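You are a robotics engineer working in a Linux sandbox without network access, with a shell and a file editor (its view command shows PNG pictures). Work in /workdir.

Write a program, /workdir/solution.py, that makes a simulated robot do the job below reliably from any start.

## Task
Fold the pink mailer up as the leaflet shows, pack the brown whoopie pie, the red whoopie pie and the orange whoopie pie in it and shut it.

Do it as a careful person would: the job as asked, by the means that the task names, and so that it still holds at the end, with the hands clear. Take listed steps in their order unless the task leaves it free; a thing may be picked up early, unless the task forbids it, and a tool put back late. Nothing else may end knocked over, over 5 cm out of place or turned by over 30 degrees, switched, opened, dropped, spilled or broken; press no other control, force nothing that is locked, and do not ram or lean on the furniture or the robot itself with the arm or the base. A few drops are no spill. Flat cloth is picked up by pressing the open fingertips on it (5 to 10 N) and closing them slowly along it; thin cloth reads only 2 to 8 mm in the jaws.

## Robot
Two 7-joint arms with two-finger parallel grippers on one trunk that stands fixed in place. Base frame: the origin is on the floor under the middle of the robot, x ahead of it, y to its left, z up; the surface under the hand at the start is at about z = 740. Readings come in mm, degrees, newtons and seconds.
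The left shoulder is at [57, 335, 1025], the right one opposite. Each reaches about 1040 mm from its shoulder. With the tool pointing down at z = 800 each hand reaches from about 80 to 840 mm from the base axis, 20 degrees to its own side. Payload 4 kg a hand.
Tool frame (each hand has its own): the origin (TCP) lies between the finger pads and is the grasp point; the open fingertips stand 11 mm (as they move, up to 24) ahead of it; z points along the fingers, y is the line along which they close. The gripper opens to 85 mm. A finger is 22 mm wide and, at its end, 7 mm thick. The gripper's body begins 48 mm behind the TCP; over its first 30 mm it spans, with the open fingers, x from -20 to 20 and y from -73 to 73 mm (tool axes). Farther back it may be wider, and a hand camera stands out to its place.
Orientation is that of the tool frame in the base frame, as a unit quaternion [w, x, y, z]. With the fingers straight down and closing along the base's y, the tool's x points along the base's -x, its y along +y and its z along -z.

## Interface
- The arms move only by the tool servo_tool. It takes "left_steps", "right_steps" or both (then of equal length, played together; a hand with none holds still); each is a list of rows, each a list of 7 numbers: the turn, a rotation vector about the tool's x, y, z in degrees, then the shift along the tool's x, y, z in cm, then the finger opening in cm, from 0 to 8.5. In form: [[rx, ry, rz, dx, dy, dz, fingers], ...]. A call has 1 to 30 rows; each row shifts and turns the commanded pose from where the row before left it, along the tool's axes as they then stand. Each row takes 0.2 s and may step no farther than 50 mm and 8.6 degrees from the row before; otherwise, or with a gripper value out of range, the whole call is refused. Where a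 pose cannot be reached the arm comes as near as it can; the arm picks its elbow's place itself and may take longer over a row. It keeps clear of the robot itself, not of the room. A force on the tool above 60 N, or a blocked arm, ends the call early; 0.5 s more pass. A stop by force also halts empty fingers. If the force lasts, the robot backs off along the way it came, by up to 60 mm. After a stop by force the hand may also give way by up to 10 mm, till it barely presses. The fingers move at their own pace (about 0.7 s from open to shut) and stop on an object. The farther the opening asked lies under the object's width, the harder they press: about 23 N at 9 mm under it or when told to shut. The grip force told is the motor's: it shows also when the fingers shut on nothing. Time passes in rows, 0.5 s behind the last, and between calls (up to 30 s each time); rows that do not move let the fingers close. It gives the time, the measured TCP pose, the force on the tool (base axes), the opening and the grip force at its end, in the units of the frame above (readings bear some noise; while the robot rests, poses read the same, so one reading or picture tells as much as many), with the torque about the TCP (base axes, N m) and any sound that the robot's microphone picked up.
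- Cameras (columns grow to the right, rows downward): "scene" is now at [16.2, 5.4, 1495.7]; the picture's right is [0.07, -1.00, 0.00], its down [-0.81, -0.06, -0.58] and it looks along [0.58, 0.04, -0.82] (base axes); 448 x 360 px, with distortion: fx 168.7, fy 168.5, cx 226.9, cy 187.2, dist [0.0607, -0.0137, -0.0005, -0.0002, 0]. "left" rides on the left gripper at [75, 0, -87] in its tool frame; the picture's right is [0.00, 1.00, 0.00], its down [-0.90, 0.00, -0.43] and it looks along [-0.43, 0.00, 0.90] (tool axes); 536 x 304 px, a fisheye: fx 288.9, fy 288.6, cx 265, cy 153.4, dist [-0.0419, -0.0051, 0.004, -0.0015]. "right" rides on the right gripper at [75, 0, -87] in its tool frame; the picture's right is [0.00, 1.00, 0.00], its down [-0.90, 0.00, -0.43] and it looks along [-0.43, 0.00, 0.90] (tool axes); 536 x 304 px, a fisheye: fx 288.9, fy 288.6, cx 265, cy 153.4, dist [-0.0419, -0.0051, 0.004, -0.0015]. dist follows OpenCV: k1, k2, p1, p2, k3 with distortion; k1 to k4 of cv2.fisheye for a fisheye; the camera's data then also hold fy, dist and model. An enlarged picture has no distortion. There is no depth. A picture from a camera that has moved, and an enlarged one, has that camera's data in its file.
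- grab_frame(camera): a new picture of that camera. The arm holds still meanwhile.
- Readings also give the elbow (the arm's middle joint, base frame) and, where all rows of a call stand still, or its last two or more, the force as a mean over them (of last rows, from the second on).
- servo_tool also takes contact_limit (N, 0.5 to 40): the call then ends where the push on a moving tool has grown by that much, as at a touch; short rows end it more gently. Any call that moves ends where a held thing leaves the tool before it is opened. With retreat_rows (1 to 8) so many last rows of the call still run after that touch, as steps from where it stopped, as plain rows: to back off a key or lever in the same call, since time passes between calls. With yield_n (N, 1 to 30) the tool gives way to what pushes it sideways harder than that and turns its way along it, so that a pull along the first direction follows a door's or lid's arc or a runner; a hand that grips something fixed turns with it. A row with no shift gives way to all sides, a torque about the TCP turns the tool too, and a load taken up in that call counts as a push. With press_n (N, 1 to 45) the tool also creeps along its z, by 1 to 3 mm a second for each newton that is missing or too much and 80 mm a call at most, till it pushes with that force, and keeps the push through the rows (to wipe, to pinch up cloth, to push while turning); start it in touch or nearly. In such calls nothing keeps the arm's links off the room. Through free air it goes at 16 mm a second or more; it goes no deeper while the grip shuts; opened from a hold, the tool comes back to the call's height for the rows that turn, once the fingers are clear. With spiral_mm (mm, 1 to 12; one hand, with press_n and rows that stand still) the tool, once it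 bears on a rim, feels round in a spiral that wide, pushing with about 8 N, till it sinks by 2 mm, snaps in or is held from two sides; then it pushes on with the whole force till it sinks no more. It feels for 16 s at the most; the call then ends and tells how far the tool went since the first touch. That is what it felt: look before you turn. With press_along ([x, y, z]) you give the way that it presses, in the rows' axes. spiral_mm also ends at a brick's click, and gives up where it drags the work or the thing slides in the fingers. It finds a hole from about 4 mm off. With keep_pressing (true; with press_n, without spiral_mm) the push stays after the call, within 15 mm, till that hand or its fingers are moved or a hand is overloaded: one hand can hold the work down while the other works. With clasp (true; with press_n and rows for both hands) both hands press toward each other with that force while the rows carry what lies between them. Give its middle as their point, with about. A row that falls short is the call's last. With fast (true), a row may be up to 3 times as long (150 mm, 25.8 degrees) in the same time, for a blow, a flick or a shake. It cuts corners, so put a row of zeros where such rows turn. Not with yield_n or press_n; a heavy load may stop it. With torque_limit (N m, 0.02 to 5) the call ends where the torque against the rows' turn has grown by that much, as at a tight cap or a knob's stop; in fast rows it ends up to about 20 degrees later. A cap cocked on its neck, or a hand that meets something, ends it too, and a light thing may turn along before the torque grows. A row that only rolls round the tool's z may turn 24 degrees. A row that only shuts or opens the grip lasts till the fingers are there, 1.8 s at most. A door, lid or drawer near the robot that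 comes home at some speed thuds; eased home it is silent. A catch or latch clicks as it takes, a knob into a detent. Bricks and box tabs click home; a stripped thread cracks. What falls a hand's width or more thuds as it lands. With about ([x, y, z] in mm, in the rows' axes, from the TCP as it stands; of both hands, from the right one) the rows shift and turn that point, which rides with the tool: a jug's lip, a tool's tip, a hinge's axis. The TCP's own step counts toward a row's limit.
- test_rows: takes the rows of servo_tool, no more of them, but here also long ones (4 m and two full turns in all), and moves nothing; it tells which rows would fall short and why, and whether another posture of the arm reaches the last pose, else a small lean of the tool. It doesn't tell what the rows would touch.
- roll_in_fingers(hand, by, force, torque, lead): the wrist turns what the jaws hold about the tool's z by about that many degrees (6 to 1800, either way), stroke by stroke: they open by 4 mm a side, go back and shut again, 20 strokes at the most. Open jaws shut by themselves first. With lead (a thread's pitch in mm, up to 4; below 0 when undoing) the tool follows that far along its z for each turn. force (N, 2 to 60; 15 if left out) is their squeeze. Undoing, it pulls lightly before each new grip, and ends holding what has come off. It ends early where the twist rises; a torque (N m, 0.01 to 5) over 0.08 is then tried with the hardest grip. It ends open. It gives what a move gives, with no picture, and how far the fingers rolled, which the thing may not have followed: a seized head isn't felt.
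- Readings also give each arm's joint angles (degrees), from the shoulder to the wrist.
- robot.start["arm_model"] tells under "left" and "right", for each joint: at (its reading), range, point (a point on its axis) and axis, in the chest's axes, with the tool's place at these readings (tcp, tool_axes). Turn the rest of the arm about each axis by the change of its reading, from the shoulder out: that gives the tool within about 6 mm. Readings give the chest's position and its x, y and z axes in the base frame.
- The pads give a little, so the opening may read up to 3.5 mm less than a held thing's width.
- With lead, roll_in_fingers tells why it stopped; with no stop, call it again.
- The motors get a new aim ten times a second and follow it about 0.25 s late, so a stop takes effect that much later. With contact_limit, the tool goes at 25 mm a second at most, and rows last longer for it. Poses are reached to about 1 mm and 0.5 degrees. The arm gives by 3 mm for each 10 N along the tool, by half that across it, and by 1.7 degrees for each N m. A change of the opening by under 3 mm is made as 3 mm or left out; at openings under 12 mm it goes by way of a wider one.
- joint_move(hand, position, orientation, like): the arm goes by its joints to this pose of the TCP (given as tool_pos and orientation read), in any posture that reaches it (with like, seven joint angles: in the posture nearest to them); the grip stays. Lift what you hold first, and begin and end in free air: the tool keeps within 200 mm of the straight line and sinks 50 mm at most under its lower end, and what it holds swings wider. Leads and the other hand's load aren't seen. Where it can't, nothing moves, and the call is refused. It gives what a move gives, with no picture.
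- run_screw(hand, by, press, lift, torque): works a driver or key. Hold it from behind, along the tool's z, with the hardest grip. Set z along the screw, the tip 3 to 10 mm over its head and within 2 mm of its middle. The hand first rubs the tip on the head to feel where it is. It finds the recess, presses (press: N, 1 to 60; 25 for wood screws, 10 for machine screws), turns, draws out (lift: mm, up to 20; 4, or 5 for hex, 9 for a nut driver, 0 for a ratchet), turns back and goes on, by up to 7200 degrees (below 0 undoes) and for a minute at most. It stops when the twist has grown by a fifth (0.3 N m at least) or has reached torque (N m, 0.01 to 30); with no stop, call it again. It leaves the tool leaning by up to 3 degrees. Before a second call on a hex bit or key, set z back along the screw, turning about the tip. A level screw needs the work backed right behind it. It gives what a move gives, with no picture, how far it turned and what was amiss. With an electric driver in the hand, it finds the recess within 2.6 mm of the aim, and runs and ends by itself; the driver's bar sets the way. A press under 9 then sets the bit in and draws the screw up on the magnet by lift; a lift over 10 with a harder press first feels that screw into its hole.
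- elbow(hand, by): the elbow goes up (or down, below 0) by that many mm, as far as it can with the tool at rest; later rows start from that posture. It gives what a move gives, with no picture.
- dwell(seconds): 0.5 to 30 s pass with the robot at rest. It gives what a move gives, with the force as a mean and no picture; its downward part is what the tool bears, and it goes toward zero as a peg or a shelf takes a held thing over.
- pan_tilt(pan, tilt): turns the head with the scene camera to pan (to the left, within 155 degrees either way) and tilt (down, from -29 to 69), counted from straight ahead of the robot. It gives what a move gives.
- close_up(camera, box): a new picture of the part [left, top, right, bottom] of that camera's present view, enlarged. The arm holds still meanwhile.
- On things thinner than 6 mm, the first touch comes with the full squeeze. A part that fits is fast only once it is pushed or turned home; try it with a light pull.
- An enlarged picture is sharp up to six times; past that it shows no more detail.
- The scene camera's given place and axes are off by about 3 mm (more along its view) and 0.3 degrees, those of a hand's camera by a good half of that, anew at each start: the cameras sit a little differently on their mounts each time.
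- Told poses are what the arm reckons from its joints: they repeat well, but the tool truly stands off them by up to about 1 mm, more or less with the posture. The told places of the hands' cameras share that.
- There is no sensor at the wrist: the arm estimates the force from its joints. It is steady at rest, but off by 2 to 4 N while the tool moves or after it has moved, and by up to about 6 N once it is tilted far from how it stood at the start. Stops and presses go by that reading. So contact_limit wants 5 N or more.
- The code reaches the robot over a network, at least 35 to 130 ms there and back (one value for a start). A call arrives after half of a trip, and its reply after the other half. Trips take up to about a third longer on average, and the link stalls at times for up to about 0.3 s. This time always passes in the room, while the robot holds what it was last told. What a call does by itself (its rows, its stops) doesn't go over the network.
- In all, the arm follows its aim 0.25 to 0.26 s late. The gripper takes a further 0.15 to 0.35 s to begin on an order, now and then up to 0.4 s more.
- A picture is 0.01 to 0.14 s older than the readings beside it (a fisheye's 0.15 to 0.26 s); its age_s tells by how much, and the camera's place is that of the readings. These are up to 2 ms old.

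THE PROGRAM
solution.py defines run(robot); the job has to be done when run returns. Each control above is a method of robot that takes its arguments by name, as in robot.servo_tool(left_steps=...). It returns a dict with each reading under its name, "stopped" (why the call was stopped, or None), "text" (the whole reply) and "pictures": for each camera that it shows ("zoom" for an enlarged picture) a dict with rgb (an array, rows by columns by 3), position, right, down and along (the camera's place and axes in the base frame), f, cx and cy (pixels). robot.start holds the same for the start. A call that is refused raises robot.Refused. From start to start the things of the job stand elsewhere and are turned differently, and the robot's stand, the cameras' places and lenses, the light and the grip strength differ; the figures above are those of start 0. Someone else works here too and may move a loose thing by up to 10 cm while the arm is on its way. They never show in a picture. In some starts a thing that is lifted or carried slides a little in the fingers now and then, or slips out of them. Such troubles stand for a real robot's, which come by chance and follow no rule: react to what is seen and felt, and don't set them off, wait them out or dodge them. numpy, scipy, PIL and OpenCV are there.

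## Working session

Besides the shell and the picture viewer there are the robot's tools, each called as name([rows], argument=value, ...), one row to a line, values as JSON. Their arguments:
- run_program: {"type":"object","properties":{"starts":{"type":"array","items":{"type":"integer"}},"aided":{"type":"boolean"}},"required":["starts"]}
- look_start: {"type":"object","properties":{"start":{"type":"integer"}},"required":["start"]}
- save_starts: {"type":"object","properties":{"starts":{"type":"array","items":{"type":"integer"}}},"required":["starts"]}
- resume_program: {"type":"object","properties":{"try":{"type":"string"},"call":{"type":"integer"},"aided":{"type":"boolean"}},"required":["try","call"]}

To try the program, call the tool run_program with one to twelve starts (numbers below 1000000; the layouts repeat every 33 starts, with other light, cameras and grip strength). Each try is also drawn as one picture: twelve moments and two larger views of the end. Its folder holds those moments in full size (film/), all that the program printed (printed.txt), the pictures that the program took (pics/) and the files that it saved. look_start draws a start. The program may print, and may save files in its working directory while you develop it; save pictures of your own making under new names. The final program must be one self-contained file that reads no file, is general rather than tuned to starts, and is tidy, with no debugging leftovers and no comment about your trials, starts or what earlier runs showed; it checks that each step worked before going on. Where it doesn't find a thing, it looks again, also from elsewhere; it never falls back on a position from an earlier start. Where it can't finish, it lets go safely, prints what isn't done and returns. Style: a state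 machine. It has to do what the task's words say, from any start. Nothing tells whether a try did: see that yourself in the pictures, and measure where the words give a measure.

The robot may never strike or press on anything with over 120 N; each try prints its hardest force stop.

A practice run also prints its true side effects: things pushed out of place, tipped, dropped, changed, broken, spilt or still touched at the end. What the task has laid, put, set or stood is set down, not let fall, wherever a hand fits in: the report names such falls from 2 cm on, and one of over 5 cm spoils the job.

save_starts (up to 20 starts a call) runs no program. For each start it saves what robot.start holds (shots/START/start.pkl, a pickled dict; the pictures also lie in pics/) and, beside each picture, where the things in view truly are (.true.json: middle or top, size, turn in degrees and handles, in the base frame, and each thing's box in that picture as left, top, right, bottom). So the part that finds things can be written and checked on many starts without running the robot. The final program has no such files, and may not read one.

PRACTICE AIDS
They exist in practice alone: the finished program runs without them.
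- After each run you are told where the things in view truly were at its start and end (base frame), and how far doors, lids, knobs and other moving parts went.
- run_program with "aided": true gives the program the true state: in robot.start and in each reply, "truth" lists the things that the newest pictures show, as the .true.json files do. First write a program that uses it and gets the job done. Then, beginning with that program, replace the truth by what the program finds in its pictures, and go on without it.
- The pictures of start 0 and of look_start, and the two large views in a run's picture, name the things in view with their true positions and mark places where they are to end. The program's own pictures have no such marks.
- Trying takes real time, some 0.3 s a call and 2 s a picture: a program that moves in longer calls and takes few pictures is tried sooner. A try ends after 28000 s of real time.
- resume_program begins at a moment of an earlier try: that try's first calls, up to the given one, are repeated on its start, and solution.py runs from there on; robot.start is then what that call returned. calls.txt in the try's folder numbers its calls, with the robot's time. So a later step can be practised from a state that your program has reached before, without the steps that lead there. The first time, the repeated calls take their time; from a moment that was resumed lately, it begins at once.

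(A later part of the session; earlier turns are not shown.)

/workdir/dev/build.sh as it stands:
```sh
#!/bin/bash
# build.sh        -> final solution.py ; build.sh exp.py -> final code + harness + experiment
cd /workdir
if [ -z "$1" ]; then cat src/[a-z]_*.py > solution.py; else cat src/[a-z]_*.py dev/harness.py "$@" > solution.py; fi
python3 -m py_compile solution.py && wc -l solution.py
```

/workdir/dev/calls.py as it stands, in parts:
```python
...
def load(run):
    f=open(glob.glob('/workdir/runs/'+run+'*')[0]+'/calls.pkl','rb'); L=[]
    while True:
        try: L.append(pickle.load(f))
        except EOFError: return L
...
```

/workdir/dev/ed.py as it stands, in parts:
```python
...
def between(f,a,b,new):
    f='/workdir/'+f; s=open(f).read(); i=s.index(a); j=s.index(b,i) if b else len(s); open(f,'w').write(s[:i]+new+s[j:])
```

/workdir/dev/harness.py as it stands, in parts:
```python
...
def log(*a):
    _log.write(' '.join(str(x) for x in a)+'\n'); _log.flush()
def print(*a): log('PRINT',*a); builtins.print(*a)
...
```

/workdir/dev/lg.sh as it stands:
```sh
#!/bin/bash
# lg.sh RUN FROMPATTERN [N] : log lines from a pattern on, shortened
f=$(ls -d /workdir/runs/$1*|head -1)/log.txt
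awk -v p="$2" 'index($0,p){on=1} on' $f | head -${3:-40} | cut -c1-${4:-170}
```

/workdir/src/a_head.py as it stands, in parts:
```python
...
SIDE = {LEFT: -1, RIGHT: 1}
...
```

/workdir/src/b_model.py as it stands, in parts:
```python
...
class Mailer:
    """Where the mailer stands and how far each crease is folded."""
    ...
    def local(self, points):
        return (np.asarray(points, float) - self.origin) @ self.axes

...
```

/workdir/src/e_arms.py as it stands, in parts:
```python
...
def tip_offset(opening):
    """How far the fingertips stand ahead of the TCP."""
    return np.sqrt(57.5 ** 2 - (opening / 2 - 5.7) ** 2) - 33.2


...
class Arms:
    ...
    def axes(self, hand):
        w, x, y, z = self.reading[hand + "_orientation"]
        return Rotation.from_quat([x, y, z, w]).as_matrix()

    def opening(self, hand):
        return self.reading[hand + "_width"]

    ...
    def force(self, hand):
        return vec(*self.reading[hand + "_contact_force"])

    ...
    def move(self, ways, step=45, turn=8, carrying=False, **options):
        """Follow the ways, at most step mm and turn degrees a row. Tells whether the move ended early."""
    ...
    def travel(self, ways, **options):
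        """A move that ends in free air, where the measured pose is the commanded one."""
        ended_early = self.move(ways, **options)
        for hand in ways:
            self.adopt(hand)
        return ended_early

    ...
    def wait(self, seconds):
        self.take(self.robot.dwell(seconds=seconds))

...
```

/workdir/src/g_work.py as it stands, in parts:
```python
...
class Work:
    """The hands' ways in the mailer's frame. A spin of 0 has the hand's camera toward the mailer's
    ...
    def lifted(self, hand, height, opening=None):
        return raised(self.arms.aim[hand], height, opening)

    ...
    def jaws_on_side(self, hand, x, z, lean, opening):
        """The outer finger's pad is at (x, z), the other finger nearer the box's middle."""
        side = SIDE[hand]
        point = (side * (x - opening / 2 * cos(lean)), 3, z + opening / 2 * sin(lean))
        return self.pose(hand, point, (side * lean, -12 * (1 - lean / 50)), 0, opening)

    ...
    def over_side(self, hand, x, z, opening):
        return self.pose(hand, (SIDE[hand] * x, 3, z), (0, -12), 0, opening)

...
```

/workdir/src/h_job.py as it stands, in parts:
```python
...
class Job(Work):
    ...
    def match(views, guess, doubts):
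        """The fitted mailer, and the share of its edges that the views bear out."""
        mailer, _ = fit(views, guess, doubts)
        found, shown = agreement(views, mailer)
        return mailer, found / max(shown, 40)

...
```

View /workdir/runs/069_start75/film.png

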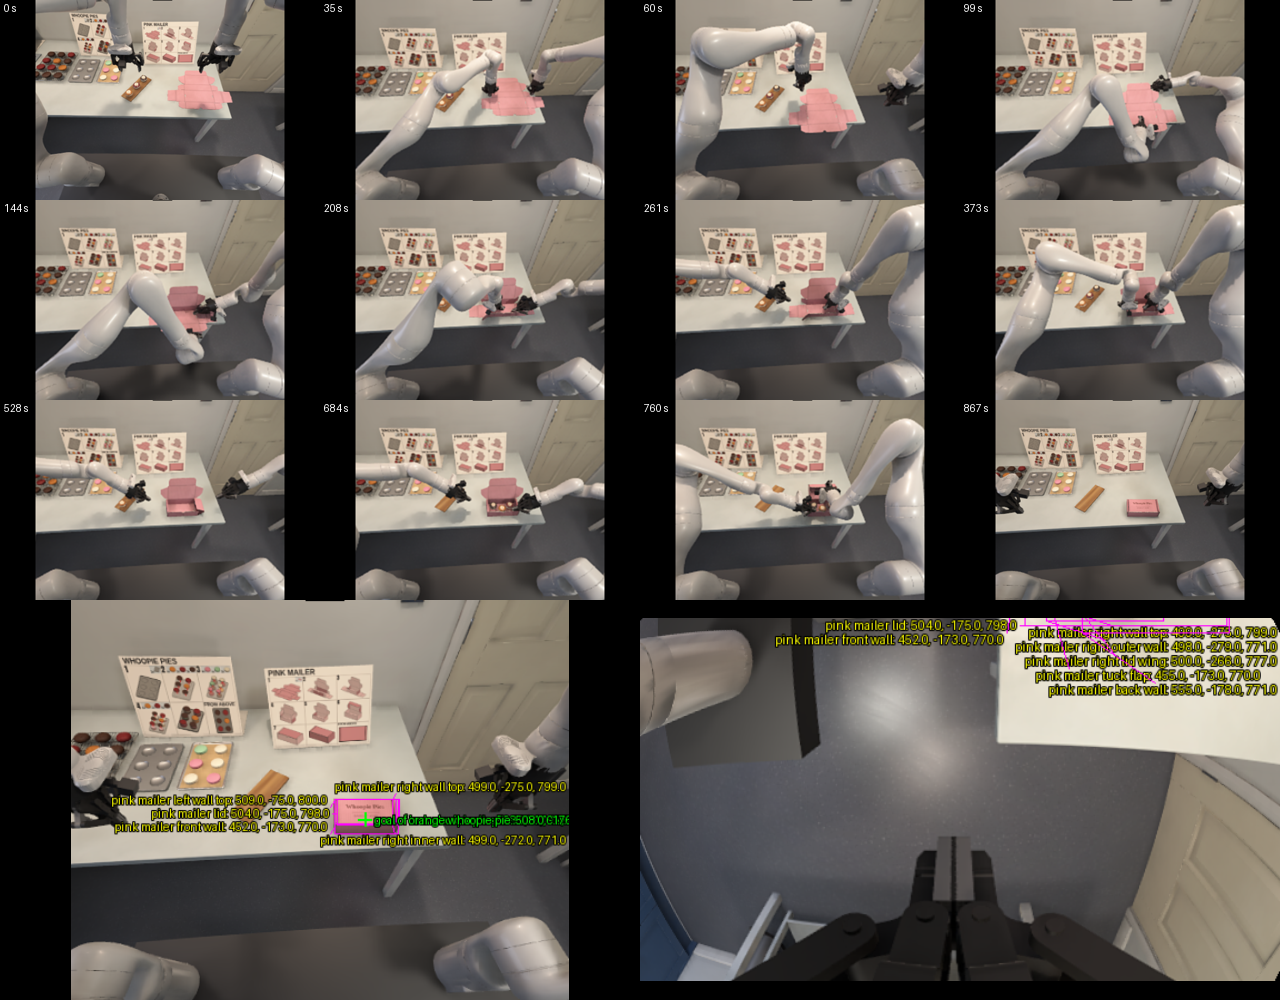

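```bash
cd /workdir && cat dev/calls.py; cat > dev/t_pinch.py <<'E'
import sys,glob,pickle,re,numpy as np
sys.path.insert(0,'dev')
from vis import *
np.set_printoptions(precision=1,suppress=True,linewidth=200)
for run in sorted(sum([glob.glob('runs/%s*'%p) for p in sys.argv[1:]],[])):
    L=open(run+'/log.txt').read().split('\n')
    C={}
    f=open(run+'/calls.pkl','rb')
    while True:
        try: c=pickle.load(f); C[c[0]]=c
        except EOFError: break
    for i,l in enumerate(L):
        m=re.match(r'(\d+) t\d+ == roll the (\w+) side',l)
        if not m: continue
        h=m.group(2)
        looks=[]
        for k in L[i+1:]:
            if '==' in k: break
            if ' look ' in k: looks.append(k)
        n=int(looks[-1].split()[0]); n0=int(looks[-2].split()[0])
        lk=pickle.load(open(run+'/look_%03d.pkl'%n0,'rb')); t=lk['truth']; M=Mailer(**t)
        lk2=pickle.load(open(run+'/look_%03d.pkl'%n,'rb'))['truth']['folds']
        s=[]
        for j in range(n-7,n-4):
            c=C.get(j)
            if not c: continue
            _,p,q,F,w=c[3][h]
            R=Rotation.from_quat([*q[1:],q[0]]).as_matrix()
            tip=M.local(np.array(p)+R[:,2]*tip_offset(w))
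            s.append('%s w%.1f F%s'%(tip*(SIDE[h],1,1),w,np.round(M.axes.T@F)*(SIDE[h],1,1)))
        print(run[5:],h[0],'F%.0f B%.0f'%(t['folds']['front'],t['folds']['back']),'-> %.0f %.0f'%(lk2[h+' top'],lk2[h+' inner']),' | '.join(s[:3:2]))
E
head -20 dev/vis.py; python3 dev/t_pinch.py 069
```

```text
import pickle,sys,glob,numpy as np
def load(run):
    f=open(glob.glob('/workdir/runs/'+run+'*')[0]+'/calls.pkl','rb'); L=[]
    while True:
        try: L.append(pickle.load(f))
        except EOFError: return L
if __name__=='__main__':
    np.set_printoptions(precision=0,suppress=True,linewidth=200)
    a,b=int(sys.argv[2]),int(sys.argv[3])
    for n,name,k,R,st,tx in load(sys.argv[1]):
        if a<=n<=b: print(n,name[:5],*['%s j%s p%s f%s'%(h[0],np.array(R[h][0]),np.array(R[h][1]),np.array(R[h][3])) for h in R if h[0] in sys.argv[4]],(st or '')[:30])
import sys,pickle,json,time; sys.path.insert(0,'/workdir/dev')
import glob,os
src=''.join(open(f).read() for f in sorted(glob.glob('/workdir/src/[a-z]_*.py')))
exec(compile(src,'all.py','exec'))
from PIL import Image
np.set_printoptions(precision=2,suppress=True,linewidth=200)
def overlay(view,m,k=2,reach=2):
    im=cv2.resize(view.picture['rgb'],None,fx=k,fy=k,interpolation=cv2.INTER_CUBIC)
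    e=Edges(view,m).measure(reach)
    for p,f in zip(e.pixel,e.found): cv2.circle(im,tuple(((p+.5)*k*8-4).round().astype(int)),11,(0,255,0) if f else (0,0,255),-1,cv2.LINE_AA,3)
    return im
def save(ims,cols,width=1500):
    h=max(i.shape[0] for i in ims); w=max(i.shape[1] for i in ims); M=np.zeros(((len(ims)+cols-1)//cols*h,cols*w,3),np.uint8)
    for k,i in enumerate(ims): M[k//cols*h:k//cols*h+i.shape[0],k%cols*w:k%cols*w+i.shape[1]]=i
    if M.shape[1]>width: M=cv2.resize(M,None,fx=width/M.shape[1],fy=width/M.shape[1],interpolation=cv2.INTER_AREA)
    Image.fromarray(M).save('/workdir/view/a.png')
def shot(s):
    from geo import things
    return pickle.load(open(f'/workdir/shots/{s}/start.pkl','rb')),things(s)
def loadpic(path):
069_start66 l F86 B86 -> 76 104 [94.8  2.2 20.1] w21.7 F[-2.  1.  4.] | [100.3   2.3  21.2] w9.1 F[-2. -1.  6.]
069_start66 r F89 B89 -> 76 103 [96.1  2.4 20.7] w19.8 F[-2. -0.  4.] | [100.5   2.3  20.3] w9.1 F[-1. -3.  4.]
069_start67 l F85 B87 -> 76 103 [94.3  1.7 19.7] w20.7 F[-6. -1. -2.] | [100.1   2.   20.7] w9.6 F[-1. -1. -0.]
069_start67 r F89 B89 -> 56 50 [96.   5.3 22. ] w22.9 F[ 0. -0.  0.] | [98.2  5.5 22.3] w18.9 F[-3. -1. -0.]
069_start69 l F86 B87 -> 76 103 [94.   3.7 20.2] w22.4 F[-6. -1.  3.] | [100.3   4.   21.8] w9.2 F[-1. -3.  4.]
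069_start69 r F89 B89 -> 76 103 [94.3  3.6 21.4] w21.8 F[-4.  0.  1.] | [100.6   3.9  22.8] w9.5 F[-2. -2.  4.]
069_start74 l F85 B87 -> 75 104 [95.6  3.2 20.8] w19.2 F[-4. -1.  3.] | [100.    3.5  21.4] w9.2 F[-3. -0.  4.]
069_start74 r F89 B89 -> 76 103 [97.2  3.8 20. ] w18.8 F[-4.  2.  1.] | [101.4   4.1  20.5] w9.2 F[-1.  1.  7.]
069_start75 l F85 B86 -> 76 103 [94.6  2.8 19.4] w21.6 F[-7.  3. -1.] | [100.2   3.   20.6] w9.2 F[-4. -0.  1.]
069_start75 r F89 B89 -> 56 52 [94.9  3.1 20.9] w22.9 F[-2.  2. -1.] | [98.   2.8 21.4] w17.2 F[-2. -1.  2.]
069_start75 r F89 B89 -> 77 102 [96.4  2.1 19.4] w20.0 F[ 1. -0.  1.] | [101.6   2.   19.8] w9.2 F[2. 0. 3.]
069_start77 l F86 B86 -> 81 98 [97.3  4.  19.7] w16.6 F[-0. -0.  2.] | [100.6   4.5  19.3] w9.7 F[-2.  2. -1.]
069_start77 r F89 B89 -> 76 103 [95.3  4.6 21.6] w20.5 F[ 2. -1.  1.] | [100.4   4.8  21.8] w9.7 F[ 2. -3.  4.]
069_start78 l F83 B87 -> 74 105 [95.5  2.3 19.9] w20.0 F[-2. -3.  0.] | [100.3   2.7  20.4] w9.2 F[-1. -3.  2.]
069_start78 r F89 B89 -> 76 103 [95.4  4.1 20.7] w20.8 F[-4.  2.  1.] | [101.6   4.3  21.8] w9.2 F[-2.  0.  5.]
069_start81 l F86 B86 -> 76 103 [94.9  2.  19.2] w20.4 F[-6. -1. -0.] | [100.1   2.4  20.1] w9.2 F[-2.  0.  2.]
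069_start81 r F89 B89 -> 56 49 [94.5  5.  22.2] w22.4 F[-1.  2.  1.] | [95.8  5.1 22.5] w19.7 F[-6.  2.  2.]
069_start81 r F89 B89 -> 76 103 [96.6  3.9 20.2] w18.7 F[-2.  0.  2.] | [101.3   4.2  20.5] w9.2 F[-0. -0.  4.]
```

```bash
cd /workdir && cat dev/resume.py; cat dev/ed.py; ls runs/069_start75 | grep state | sed -n 14,20p
```

```text
# resume.py TRYDIRPREFIX STATE [LAST] [extra.py] -> builds solution.py for resume; prints try and call
import sys,glob,base64,zlib,subprocess
d=glob.glob('/workdir/runs/'+sys.argv[1]+'*')[0]; f=sorted(glob.glob(d+'/state_*'+sys.argv[2]+'*.pkl'))[0]
open('/tmp/blob.py','w').write('BLOB=%r\nLAST=%r\n'%(base64.b64encode(zlib.compress(open(f,'rb').read())).decode(),sys.argv[3] if len(sys.argv)>3 else None))
subprocess.run(['/workdir/dev/build.sh','/tmp/blob.py',*sys.argv[4:]]); print(d.split('/')[-1],f.split('/')[-1])
def sub(f,a,b):
    f='/workdir/'+f; s=open(f).read(); assert s.count(a)==1,(f,a[:80],s.count(a)); open(f,'w').write(s.replace(a,b))
def between(f,a,b,new):
    f='/workdir/'+f; s=open(f).read(); i=s.index(a); j=s.index(b,i) if b else len(s); open(f,'w').write(s[:i]+new+s[j:])
state_203_lock_the_left_side.pkl
state_207_raise_the_right_side.pkl
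state_240_roll_the_right_side_in.pkl
state_267_roll_the_right_side_in.pkl
state_294_lock_the_right_side.pkl
state_298_bring_the_box_near_the_pies.pkl
state_313_pack_the_brown_pie.pkl
```

```bash
cd /workdir && cat > dev/x3.py <<'E'
def pinch_side(self, hand):
    for height in HEIGHTS:
        def narrowing(*openings):
            return [self.jaws_on_side(hand, 104.8, height, 0, opening) for opening in openings]
        self.arms.move({hand: narrowing(29, 25, 21, 17, 17)})
        log('  a',height,self.arms.opening(hand),self.tip(hand),self.arms.force(hand),self.arms.reading[hand+'_grip_force'])
        self.arms.move({hand: narrowing(13, 13, 10, 10) + [self.over_side(hand, 100, height, 0)] * 4})
        self.arms.wait(2)
        log('  b',height,self.arms.opening(hand),self.tip(hand),self.arms.force(hand),self.arms.reading[hand+'_grip_force'])
        if self.arms.opening(hand)<13: break
        self.arms.move({hand: narrowing(29, 29, 29)})
    self.arms.move({hand: [self.lifted(hand, 0, 22)] * 2})
    self.arms.travel({hand: [self.over_side(hand, 100, 85, 22)]})
Work.pinch_side=pinch_side
HEIGHTS=(20,20,14,14)
E
python3 dev/resume.py 069_start75 240_roll "lock the right" dev/x3.py
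```

```text
1949 solution.py
069_start75 state_240_roll_the_right_side_in.pkl
```

resume_program(try="069_start75", call=240, aided=true)

```text
start 75: the program ran to its end; ended at 501 s after 29 calls; force stops 0; side effects: pie box is still touched; picture: runs/070_start75/film.png
truly, at the start (base frame, mm): pink mailer middle [566.0, -262.0, 742.0], turned -91.0 degrees; brown whoopie pie middle [705.0, 147.0, 766.0], turned 134.0 degrees; pink mailer inside top [570.0, -262.0, 743.0], turned -91.0 degrees; red whoopie pie middle [634.0, 192.0, 766.0], turned 148.0 degrees; orange whoopie pie middle [563.0, 237.0, 766.0], turned 162.0 degrees; serving board middle [634.0, 192.0, 745.0], turned 148.0 degrees; pink mailer front wall middle [485.0, -260.0, 742.0], turned to -0.0 degrees (shut 90.0, open 0.0); pink mailer left front ear middle [489.0, -138.0, 742.0], turned to -0.0 degrees (shut 90.0, open 0.0); pink mailer left outer wall middle [568.0, -129.0, 742.0], turned to -0.0 degrees (shut 90.0, open 0.0); pink mailer right front ear middle [484.0, -383.0, 742.0], turned to -0.0 degrees (shut 90.0, open 0.0); pink mailer left wall top middle [569.0, -97.0, 742.0], turned to -0.0 degrees (shut 90.0, open 0.0); pink mailer back wall middle [646.0, -263.0, 742.0], turned to -0.0 degrees (shut 90.0, open 0.0); pink mailer right outer wall middle [563.0, -394.0, 742.0], turned to -0.0 degrees (shut 90.0, open 0.0); pink mailer left back ear middle [647.0, -141.0, 742.0], turned to 0.0 degrees (shut 90.0, open 0.0); pink mailer left inner wall middle [569.0, -65.0, 742.0], turned to -0.0 degrees (shut 90.0, open 0.0); pink mailer right wall top middle [563.0, -426.0, 742.0], turned to -0.0 degrees (shut 90.0, open 0.0)
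truly, at the end (base frame, mm): pink mailer middle [511.0, -176.0, 741.0], turned -90.0 degrees; pink mailer inside top [515.0, -176.0, 743.0], turned -90.0 degrees; orange whoopie pie middle [563.0, 237.0, 766.0], turned 162.0 degrees; pink mailer back wall middle [563.0, -176.0, 771.0], turned to 89.1 degrees (shut 90.0, open 0.0); pink mailer front wall middle [459.0, -176.0, 770.0], turned to 89.2 degrees (shut 90.0, open 0.0); pink mailer left inner wall middle [511.0, -80.0, 772.0], turned to 94.2 degrees (shut 90.0, open 0.0); pink mailer right wall top middle [511.0, -276.0, 799.0], turned to 94.8 degrees (shut 90.0, open 0.0); pink mailer left outer wall middle [511.0, -72.0, 771.0], turned to 89.5 degrees (shut 90.0, open 0.0); pink mailer left front ear middle [482.0, -76.0, 769.0], turned to 89.4 degrees (shut 90.0, open 0.0); pink mailer left wall top middle [511.0, -76.0, 800.0], turned to 85.1 degrees (shut 90.0, open 0.0); pink mailer right lid wing middle [581.0, -289.0, 846.0], turned to 1.0 degrees (shut 90.0, open 0.0); pink mailer right inner wall middle [511.0, -272.0, 771.0], turned to 84.5 degrees (shut 90.0, open 0.0); pink mailer right outer wall middle [511.0, -280.0, 771.0], turned to 89.5 degrees (shut 90.0, open 0.0); pink mailer lid middle [582.0, -176.0, 846.0], turned to -20.6 degrees (shut 90.0, open 0.0); pink mailer left lid wing middle [582.0, -63.0, 846.0], turned to 0.9 degrees (shut 90.0, open 0.0); pink mailer tuck flap middle [609.0, -176.0, 916.0], turned to 0.9 degrees (shut 90.0, open 0.0)
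truly, parts that move: pink mailer front wall turns from 90 (shut) to 0 (open) degrees: -0 at the start, -2.5 to 156 on the way, 89.2 at the end; pink mailer left front ear turns from 90 (shut) to 0 (open) degrees: -0 at the start, -62.3 to 148.3 on the way, 89.4 at the end; pink mailer left outer wall turns from 90 (shut) to 0 (open) degrees: -0 at the start, -0 to 90.4 on the way, 89.5 at the end; pink mailer right front ear turns from 90 (shut) to 0 (open) degrees: -0 at the start, -62.3 to 150.3 on the way, 89.4 at the end; pink mailer left wall top turns from 90 (shut) to 0 (open) degrees: -0 at the start, -0 to 98.1 on the way, 85.1 at the end; pink mailer back wall turns from 90 (shut) to 0 (open) degrees: -0 at the start, -0.3 to 159.4 on the way, 89.1 at the end; pink mailer right outer wall turns from 90 (shut) to 0 (open) degrees: -0 at the start, -0 to 90.4 on the way, 89.5 at the end; pink mailer left back ear turns from 90 (shut) to 0 (open) degrees: 0 at the start, -73 to 146.3 on the way, 89.4 at the end
```

```bash
cd /workdir && cat $(ls -d runs/07*|tail -1)/log.txt | cut -c1-170
```

```text
240 t450 == roll the right side in
   243 t450 look 510 -175 -90.2 mv 0 err 0.2 0.2 -0.2 Lt 90/85 Li 90/94 Ri 6/2
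  a 20 22.9 [95.   3.8 22.3] [0.4 0.5 3.6] 13.0
  b 20 18.7 [97.5  4.3 22.5] [0.7 3.5 4.5] 19.6
  a 20 20.9 [96.5  3.4 21. ] [-0.2 -1.2  2.6] 7.5
  b 20 16.1 [98.9  3.4 21.7] [-1.6  0.5  3. ] 15.9
  a 14 20.0 [96.8  3.5 15.5] [-0.6 -2.2  2.1] 6.1
  b 14 9.2 [101.8   3.6  15.9] [-2.3 -2.7  4.6] 13.2
   265 t496 look 511 -176 -90.2 mv 2 err 0.3 0.2 -0.2 Lt 90/85 Li 90/94 Ro 90/90 Rt 82/76 Ri 90/103
265 t496 == lock the right side
   call 268 servo_tool ['heard: click']
```

```bash
cd /workdir && sed -i 's/HEIGHTS=.*/HEIGHTS=(13,10,10)/' dev/x3.py && python3 dev/resume.py 069_start81 271_roll "lock the right" dev/x3.py
```

```text
1949 solution.py
069_start81 state_271_roll_the_right_side_in.pkl
```

resume_program(try="069_start81", call=271, aided=true)

```text
start 81: the program ran to its end; ended at 528 s after 21 calls; force stops 0; side effects: pie box is still touched; picture: runs/071_start81/film.png
truly, at the start (base frame, mm): pink mailer middle [647.0, -191.0, 742.0], turned 163.0 degrees; brown whoopie pie middle [713.0, 123.0, 766.0], turned 123.0 degrees; pink mailer inside top [646.0, -195.0, 743.0], turned 163.0 degrees; red whoopie pie middle [651.0, 181.0, 766.0], turned 137.0 degrees; orange whoopie pie middle [590.0, 238.0, 766.0], turned 151.0 degrees; serving board middle [651.0, 181.0, 745.0], turned 137.0 degrees; pink mailer right back ear middle [508.0, -232.0, 742.0], turned to -0.0 degrees (shut 90.0, open 0.0); pink mailer right outer wall middle [520.0, -153.0, 742.0], turned to -0.1 degrees (shut 90.0, open 0.0); pink mailer right wall top middle [489.0, -144.0, 742.0], turned to -0.0 degrees (shut 90.0, open 0.0); pink mailer right lid wing middle [493.0, -312.0, 742.0], turned to -0.0 degrees (shut 90.0, open 0.0); pink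 mailer right inner wall middle [459.0, -135.0, 742.0], turned to 0.0 degrees (shut 90.0, open 0.0); pink mailer back wall middle [624.0, -268.0, 742.0], turned to -0.1 degrees (shut 90.0, open 0.0); pink mailer right front ear middle [553.0, -80.0, 742.0], turned to -0.0 degrees (shut 90.0, open 0.0); pink mailer lid middle [602.0, -344.0, 742.0], turned to -0.0 degrees (shut 90.0, open 0.0); pink mailer front wall middle [670.0, -114.0, 742.0], turned to -0.0 degrees (shut 90.0, open 0.0); pink mailer tuck flap middle [581.0, -416.0, 741.0], turned to 0.0 degrees (shut 90.0, open 0.0)
truly, at the end (base frame, mm): pink mailer middle [512.0, -176.0, 741.0], turned -90.0 degrees; pink mailer inside top [516.0, -176.0, 743.0], turned -90.0 degrees; orange whoopie pie middle [590.0, 238.0, 766.0], turned 151.0 degrees; pink mailer back wall middle [564.0, -176.0, 771.0], turned to 89.2 degrees (shut 90.0, open 0.0); pink mailer right wall top middle [512.0, -276.0, 799.0], turned to 94.5 degrees (shut 90.0, open 0.0); pink mailer left inner wall middle [512.0, -79.0, 772.0], turned to 95.4 degrees (shut 90.0, open 0.0); pink mailer front wall middle [460.0, -176.0, 770.0], turned to 89.2 degrees (shut 90.0, open 0.0); pink mailer left outer wall middle [512.0, -72.0, 771.0], turned to 89.5 degrees (shut 90.0, open 0.0); pink mailer left wall top middle [512.0, -75.0, 800.0], turned to 83.8 degrees (shut 90.0, open 0.0); pink mailer left front ear middle [482.0, -76.0, 769.0], turned to 89.4 degrees (shut 90.0, open 0.0); pink mailer right lid wing middle [583.0, -289.0, 846.0], turned to 0.8 degrees (shut 90.0, open 0.0); pink mailer right inner wall middle [512.0, -272.0, 771.0], turned to 84.8 degrees (shut 90.0, open 0.0); pink mailer right outer wall middle [512.0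, -279.0, 771.0], turned to 89.5 degrees (shut 90.0, open 0.0); pink mailer lid middle [583.0, -176.0, 846.0], turned to -21.2 degrees (shut 90.0, open 0.0); pink mailer left lid wing middle [583.0, -63.0, 846.0], turned to 0.9 degrees (shut 90.0, open 0.0); pink mailer tuck flap middle [611.0, -176.0, 916.0], turned to 0.9 degrees (shut 90.0, open 0.0)
truly, parts that move: pink mailer right back ear turns from 90 (shut) to 0 (open) degrees: -0 at the start, -71.4 to 146.6 on the way, 89.5 at the end; pink mailer right outer wall turns from 90 (shut) to 0 (open) degrees: -0.1 at the start, -0.1 to 90.4 on the way, 89.5 at the end; pink mailer right wall top turns from 90 (shut) to 0 (open) degrees: -0 at the start, -0 to 99.4 on the way, 94.5 at the end; pink mailer right lid wing turns from 90 (shut) to 0 (open) degrees: -0 at the start, -0 to 2.4 on the way, 0.8 at the end; pink mailer right inner wall turns from 90 (shut) to 0 (open) degrees: 0 at the start, 0 to 102.7 on the way, 84.8 at the end; pink mailer back wall turns from 90 (shut) to 0 (open) degrees: -0.1 at the start, -0.2 to 158.8 on the way, 89.2 at the end; pink mailer right front ear turns from 90 (shut) to 0 (open) degrees: -0 at the start, -68.2 to 150.5 on the way, 89.5 at the end; pink mailer lid turns from 90 (shut) to 0 (open) degrees: -0 at the start, -43 to 10.4 on the way, -21.2 at the end
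```

```bash
cd /workdir && cat $(ls -d runs/07*|tail -1)/log.txt | cut -c1-170;  python3 dev/resume.py 069_start67 255_roll "lock the right" dev/x3.py
```

```text
271 t493 == roll the right side in
   274 t493 look 512 -174 -90.5 mv 0 err 0.9 0.8 -0.5 Li 90/96
  a 13 19.0 [96.5  1.9 13.4] [-1.4  2.9 -1.1] 11.0
  b 13 9.2 [101.4   2.6  13. ] [-1.5  0.  -1.4] 22.7
   288 t523 look 513 -175 -90.2 mv 2 err 0.9 0.9 -0.2 Li 90/95 Ro 90/90 Rt 89/79 Ri 90/100
288 t523 == lock the right side
   call 291 servo_tool ['heard: click']
1949 solution.py
069_start67 state_255_roll_the_right_side_in.pkl
```

resume_program(try="069_start67", call=255, aided=true)

```text
start 67: the program ran to its end; ended at 519 s after 21 calls; force stops 0; side effects: pie box is still touched; picture: runs/072_start67/film.png
truly, at the start (base frame, mm): pink mailer middle [478.0, -78.0, 741.0], turned -103.0 degrees; brown whoopie pie middle [677.0, 278.0, 766.0], turned -99.0 degrees; pink mailer inside top [482.0, -79.0, 743.0], turned -103.0 degrees; red whoopie pie middle [685.0, 194.0, 766.0], turned -85.0 degrees; orange whoopie pie middle [693.0, 110.0, 766.0], turned -71.0 degrees; pink mailer right back ear middle [528.0, -215.0, 741.0], turned to 0.0 degrees (shut 90.0, open 0.0); pink mailer right outer wall middle [449.0, -207.0, 741.0], turned to -0.0 degrees (shut 90.0, open 0.0); pink mailer right wall top middle [442.0, -239.0, 741.0], turned to -0.0 degrees (shut 90.0, open 0.0); pink mailer back wall middle [557.0, -96.0, 741.0], turned to -0.0 degrees (shut 90.0, open 0.0); pink mailer right lid wing middle [609.0, -224.0, 741.0], turned to 0.0 degrees (shut 90.0, open 0.0); pink mailer right inner wall middle [434.0, -270.0, 741.0], turned to -0.0 degrees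 (shut 90.0, open 0.0); pink mailer right front ear middle [374.0, -180.0, 741.0], turned to -0.0 degrees (shut 90.0, open 0.0); pink mailer lid middle [634.0, -114.0, 741.0], turned to -0.0 degrees (shut 90.0, open 0.0); pink mailer front wall middle [400.0, -60.0, 741.0], turned to 0.0 degrees (shut 90.0, open 0.0); pink mailer tuck flap middle [707.0, -131.0, 741.0], turned to -0.0 degrees (shut 90.0, open 0.0); pink mailer left back ear middle [583.0, 23.0, 741.0], turned to 0.0 degrees (shut 90.0, open 0.0)
truly, at the end (base frame, mm): pink mailer middle [511.0, -172.0, 741.0], turned -89.0 degrees; pink mailer inside top [515.0, -172.0, 743.0], turned -89.0 degrees; pink mailer back wall middle [563.0, -171.0, 771.0], turned to 89.0 degrees (shut 90.0, open 0.0); pink mailer left inner wall middle [509.0, -76.0, 772.0], turned to 95.4 degrees (shut 90.0, open 0.0); pink mailer right wall top middle [513.0, -272.0, 800.0], turned to 89.0 degrees (shut 90.0, open 0.0); pink mailer front wall middle [459.0, -173.0, 770.0], turned to 89.1 degrees (shut 90.0, open 0.0); pink mailer left outer wall middle [509.0, -69.0, 771.0], turned to 89.5 degrees (shut 90.0, open 0.0); pink mailer left wall top middle [509.0, -72.0, 800.0], turned to 83.8 degrees (shut 90.0, open 0.0); pink mailer left front ear middle [479.0, -72.0, 769.0], turned to 89.4 degrees (shut 90.0, open 0.0); pink mailer right lid wing middle [583.0, -284.0, 846.0], turned to 0.9 degrees (shut 90.0, open 0.0); pink mailer right inner wall middle [513.0, -268.0, 771.0], turned to 90.3 degrees (shut 90.0, open 0.0); pink mailer right outer wall middle [513.0, -276.0, 771.0], turned to 89.5 degrees (shut 90.0, open 0.0); pink mailer lid middle [581.0, -171.0, 846.0], turned to -20.2 degrees (shut 90.0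, open 0.0); pink mailer left lid wing middle [579.0, -58.0, 846.0], turned to 0.9 degrees (shut 90.0, open 0.0); pink mailer tuck flap middle [608.0, -170.0, 916.0], turned to 0.9 degrees (shut 90.0, open 0.0); serving board middle [685.0, 194.0, 745.0], turned -85.0 degrees
truly, parts that move: pink mailer right back ear turns from 90 (shut) to 0 (open) degrees: 0 at the start, -71.2 to 146.3 on the way, 89.4 at the end; pink mailer right outer wall turns from 90 (shut) to 0 (open) degrees: -0 at the start, -0 to 90.4 on the way, 89.5 at the end; pink mailer right wall top turns from 90 (shut) to 0 (open) degrees: -0 at the start, -0 to 99.3 on the way, 89 at the end; pink mailer back wall turns from 90 (shut) to 0 (open) degrees: -0 at the start, -0.2 to 158.8 on the way, 89 at the end; pink mailer right lid wing turns from 90 (shut) to 0 (open) degrees: 0 at the start, 0 to 2.7 on the way, 0.9 at the end; pink mailer right inner wall turns from 90 (shut) to 0 (open) degrees: -0 at the start, -0 to 105.5 on the way, 90.3 at the end; pink mailer right front ear turns from 90 (shut) to 0 (open) degrees: -0 at the start, -67 to 150.8 on the way, 89.4 at the end; pink mailer lid turns from 90 (shut) to 0 (open) degrees: -0 at the start, -41.3 to 10.4 on the way, -20.2 at the end
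```

```bash
cd /workdir && cat $(ls -d runs/07*|tail -1)/log.txt | cut -c1-170
```

```text
255 t482 == roll the right side in
   258 t482 look 511 -170 -88.6 mv 0 err 0.8 0.6 0.3 Lt 92/84 Li 90/95 Rt 45/37 Ri -3/2
   call 264 servo_tool ['stopped in row 9 (right hand): the held thing left the tool; the commanded pose is now the measured one']
  a 13 24.1 [95.2  3.7 15.3] [-1.7  1.1  1.8] 14.0
  b 13 9.2 [102.5   3.6  15.3] [-4.6 -3.4  2.7] 23.6
   272 t514 look 511 -171 -88.6 mv 1 err 0.3 1.1 0.2 Lt 92/84 Li 90/95 Ro 88/90 Rt 87/79 Ri 90/100
272 t514 == lock the right side
   call 275 servo_tool ['heard: click']
```

```bash
cd /workdir && python3 - <<'E'
import sys; sys.path.insert(0,'dev')
from ed import *
between('src/g_work.py','    def pinch_side(self, hand):','        self.arms.move({hand: [self.lifted(hand, 0, 22)] * 2})','''    def pinch_side(self, hand):
        """Close the jaws that stand astride the double wall, till the inner wall is upright. Its tab drags
        on the floor, so they take it low down, and lower still if it sticks."""
        def narrowing(height, *openings):
            return [self.jaws_on_side(hand, 104.8, height, 0, opening) for opening in openings]

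        for height in (13, 10):
            self.arms.move({hand: narrowing(height, 29, 29, 29, 25, 21, 17, 17)})
            self.arms.move({hand: narrowing(height, 13, 13, 10, 10) + [self.over_side(hand, 100, height, 0)] * 4})
            self.arms.wait(2)
            if self.arms.opening(hand) < 13:
                break
''')
E
dev/lg.sh 069_start69 "== pack the orange" 14 200; echo; dev/lg.sh 069_start81 "== pack the red" 14 200; grep -h "spot_pie\|home_in" runs/069*/log.txt | cut -c1-110
```

```text
336 t573 == pack the orange pie
   342 home_in_on_pie orange [696.1 304.1 783.3] err [-1.9 -0.9 -2.2]
   call 345 servo_tool ['stopped in row 4 (left hand): the held thing left the tool; the commanded pose is now the measured one']
PRINT Could not pack the orange pie: the pie is not in the fingers
   353 t598 withdraw []  
353 t598 == pack the orange pie
   356 t598 look 509 -177 -91.6 mv 1 err 0.5 -0.8 -0.1 Rt 86/91
   358 packed_pies [array([58.4, 20.7]), array([-57.6,  20.4])] truth [array([-57.4,  19.9]), array([59.6, 22.2])]
   367 home_in_on_pie orange [697.2 303.2 783.3] err [-0.8 -0.8 -2.2]
   375 packed_pies [array([ 0.3, -9. ]), array([59.5, 19.7]), array([-57.6,  19.4])] truth [array([-57.4,  19.9]), array([59.6, 22.2]), array([ 0.4, -7.5])]
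   378 t633 look 509 -177 -91.5 mv 0 err 0.5 -0.9 -0.0 Rt 86/91
378 t633 == turn the left wing in
   387 t644 look 509 -177 -91.4 mv 1 err 0.3 -1.2 -0.3 lid -22/-21 Rt 86/91
   398 t671 look 509 -177 -91.3 mv 1 err 0.4 -1.5 -0.1 Lw 90/93 Rt 86/91

368 t672 == pack the red pie
   374 home_in_on_pie red [649.3 179.6 784.1] err [-2.7 -1.4 -1.4]
   call 375 servo_tool ['stopped in row 6 (left hand): the held thing left the tool; the commanded pose is now the measured one']
   call 376 servo_tool ['stopped in row 2 (left hand): the held thing left the tool; the commanded pose is now the measured one']
PRINT Could not pack the red pie: the pie is not in the fingers
   384 t696 withdraw []  
384 t696 == pack the red pie
   387 t696 look 510 -173 -90.6 mv 2 err 1.4 1.1 -0.1 
   389 packed_pies [array([-57.2,  19.4])] truth [array([-58.1,  21. ])]
   398 home_in_on_pie red [651.9 179.5 784.3] err [-1.1 -0.5 -1.2]
   call 399 servo_tool ['stopped in row 6 (left hand): the held thing left the tool; the commanded pose is now the measured one']
   406 packed_pies [array([27.8, 18.3]), array([-57.2,  20.4])] truth [array([-58.1,  21. ]), array([26.9, 19.9])]
   412 t737 look 510 -173 -90.5 mv 1 err 0.9 0.9 -0.0 Li 90/95
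412 t737 == pack the orange pie
   301 home_in_on_pie brown [560.7 235.2 783.8] err [-2.3  0.2 -1.7]
   321 home_in_on_pie red [643.7 220.  785. ] err [-2.3 -0.  -0.5]
   341 home_in_on_pie orange [726.7 206.2 784.7] err [-2.3  0.2 -0.8]
   339 home_in_on_pie brown [675.1 278.7 784.6] err [-1.9  0.7 -0.9]
   359 home_in_on_pie red [682.9 195.1 784.6] err [-2.1  1.1 -0.9]
   379 home_in_on_pie orange [690.5 110.6 784.4] err [-2.5  0.6 -1.1]
   302 home_in_on_pie brown [709.5 137.2 784.3] err [-1.5  0.2 -1.2]
   322 home_in_on_pie red [703.1 220.6 784.7] err [-0.9 -0.4 -0.8]
   342 home_in_on_pie orange [696.1 304.1 783.3] err [-1.9 -0.9 -2.2]
   367 home_in_on_pie orange [697.2 303.2 783.3] err [-0.8 -0.8 -2.2]
   302 home_in_on_pie brown [542.9 156.9 780.1] err [-0.1 -2.1 -5.4]
   322 home_in_on_pie red [626.9 162.4 780.2] err [-0.1 -1.6 -5.3]
   342 home_in_on_pie orange [710.9 167.9 780. ] err [-0.1 -1.1 -5.5]
   323 home_in_on_pie brown [702.3 147.  784.4] err [-2.7  0.  -1.1]
   343 home_in_on_pie red [631.2 191.7 784.4] err [-2.8 -0.3 -1.1]
   363 home_in_on_pie orange [560.6 237.1 785. ] err [-2.4  0.1 -0.5]
   325 home_in_on_pie brown [587.1 134.9 784.7] err [-2.9 -0.1 -0.8]
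   345 home_in_on_pie red [652.2 188.4 784.8] err [-1.8 -0.6 -0.7]
   365 home_in_on_pie orange [716.7 241.4 784.5] err [-2.3 -0.6 -1. ]
   305 home_in_on_pie brown [549.6 142.1 784.6] err [-3.4  0.1 -0.9]
   325 home_in_on_pie red [626.  178.  784.9] err [-2.   0.  -0.6]
   345 home_in_on_pie orange [701.5 214.5 784.8] err [-2.5 -0.5 -0.7]
   354 home_in_on_pie brown [710.6 122.6 785.5] err [-2.4 -0.4 -0. ]
   374 home_in_on_pie red [649.3 179.6 784.1] err [-2.7 -1.4 -1.4]
   398 home_in_on_pie red [651.9 179.5 784.3] err [-1.1 -0.5 -1.2]
   418 home_in_on_pie orange [587.5 237.5 785.4] err [-2.5 -0.5 -0.1]
```

```bash
cd /workdir && cat > dev/t_grip.py <<'E'
import sys,glob,re
sys.path.insert(0,'dev')
from calls import load
import numpy as np
np.set_printoptions(precision=1,suppress=True,linewidth=200)
for run in sorted(sum([glob.glob('runs/%s*'%p) for p in sys.argv[1:]],[])):
    C={c[0]:c for c in load(run[5:])}
    for l in open(run+'/log.txt'):
        if 'home_in_on_pie' in l:
            n=int(l.split()[0])
            print(run[5:],l.split()[2],n,*['| w%.1f Fz%.1f %s'%(C[k][3]['left'][4],C[k][3]['left'][3][2],'S' if C[k][4] else '') for k in range(n+1,n+5) if k in C])
E
python3 dev/t_grip.py 069; python3 - <<'E'
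import sys; sys.path.insert(0,'/workdir/dev')
from calls import load
for c in load('069_start81'):
    if c[0] in (375,): print(c[5])
E
sed -n '375,377p' runs/069_start81/calls.txt | cut -c1-400
```

```text
069_start66 brown 301 | w47.5 Fz0.7  | w47.5 Fz-1.5  | w47.5 Fz0.0  | w47.5 Fz-0.4 
069_start66 red 321 | w47.5 Fz1.1  | w47.5 Fz-0.7  | w47.5 Fz0.3  | w47.5 Fz0.5 
069_start66 orange 341 | w47.5 Fz-0.3  | w47.5 Fz-1.0  | w47.5 Fz-0.5  | w47.5 Fz0.0 
069_start67 brown 339 | w47.7 Fz-0.6  | w47.4 Fz-3.4  | w47.4 Fz-0.3  | w47.4 Fz-0.5 
069_start67 red 359 | w48.1 Fz2.1  | w48.1 Fz-2.0  | w48.1 Fz-1.6  | w48.1 Fz-0.2 
069_start67 orange 379 | w47.7 Fz0.0  | w47.7 Fz0.5  | w47.7 Fz-0.4  | w47.7 Fz-1.3 
069_start69 brown 302 | w47.9 Fz0.0  | w47.9 Fz0.0  | w47.9 Fz0.8  | w47.9 Fz1.0 
069_start69 red 322 | w48.3 Fz0.5  | w47.9 Fz1.2  | w47.9 Fz0.8  | w47.9 Fz2.0 
069_start69 orange 342 | w48.3 Fz2.3  | w46.9 Fz-0.5  | w46.9 Fz0.4 S | w46.9 Fz0.2 
069_start69 orange 367 | w47.6 Fz1.1  | w47.6 Fz-0.4  | w47.6 Fz0.8  | w47.6 Fz1.1 
069_start74 brown 302 | w42.0 Fz5.4  | w45.6 Fz0.3 S | w45.6 Fz2.6  | w45.6 Fz0.5 
069_start74 red 322 | w46.8 Fz4.8  | w46.4 Fz0.2  | w46.4 Fz0.3  | w46.4 Fz2.4 
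069_start74 orange 342 | w46.4 Fz2.9  | w46.0 Fz0.2  | w46.0 Fz0.8  | w46.0 Fz2.0 
069_start75 brown 323 | w48.0 Fz-0.4  | w47.5 Fz-3.0  | w47.5 Fz-1.0  | w47.5 Fz-1.9 
069_start75 red 343 | w47.5 Fz-1.0  | w47.5 Fz-3.2  | w47.5 Fz-0.3  | w47.5 Fz-1.3 
069_start75 orange 363 | w48.8 Fz0.2 S | w48.0 Fz-2.0  | w48.0 Fz-1.4  | w48.0 Fz-1.3 
069_start77 brown 325 | w47.5 Fz1.4  | w47.2 Fz-0.8  | w47.2 Fz1.2  | w47.2 Fz0.8 
069_start77 red 345 | w47.5 Fz1.3  | w47.5 Fz-0.4  | w47.2 Fz-0.3  | w47.2 Fz1.2 
069_start77 orange 365 | w47.2 Fz2.6  | w47.2 Fz-0.8  | w47.2 Fz0.7  | w47.2 Fz0.8 
069_start78 brown 305 | w47.6 Fz-0.5  | w47.2 Fz-2.7  | w47.2 Fz-0.2  | w47.2 Fz0.0 
069_start78 red 325 | w47.2 Fz-2.7  | w47.2 Fz-3.8  | w47.2 Fz-0.6  | w47.2 Fz-1.2 
069_start78 orange 345 | w47.6 Fz0.3  | w47.6 Fz-2.3  | w47.6 Fz0.0  | w47.6 Fz-2.1 
069_start81 brown 354 | w47.6 Fz1.1  | w47.6 Fz-1.9  | w47.6 Fz-1.1  | w47.6 Fz1.7 
069_start81 red 374 | w47.6 Fz-1.3 S | w49.6 Fz-0.9 S | w59.8 Fz-1.3  | w59.8 Fz-1.2 
069_start81 red 398 | w48.3 Fz-0.1 S | w46.9 Fz-1.8  | w46.9 Fz-1.1  | w46.9 Fz0.6 
069_start81 orange 418 | w45.6 Fz0.8  | w45.6 Fz-0.4  | w45.6 Fz-1.2  | w45.6 Fz0.2 
t: 681.0
left_tool_pos: [645.5, 180.1, 776.6]
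left_orientation: [0.105, -0.001, 0.994, 0.001]
left_contact_force: [-1.4, 1.5, -1.3]
left_mean force: [-0.26, -0.29, 0.59]
left_wrist_torque: [-0.32, -0.15, 0.17]
left_width: 47.6
left_grip_force: 5.3
left_joint angles: [-13.9, 66.9, -62.2, 84.1, 73.8, 
375 681.0 s servo_tool
376 682.1 s servo_tool
377 684.9 s servo_tool
```

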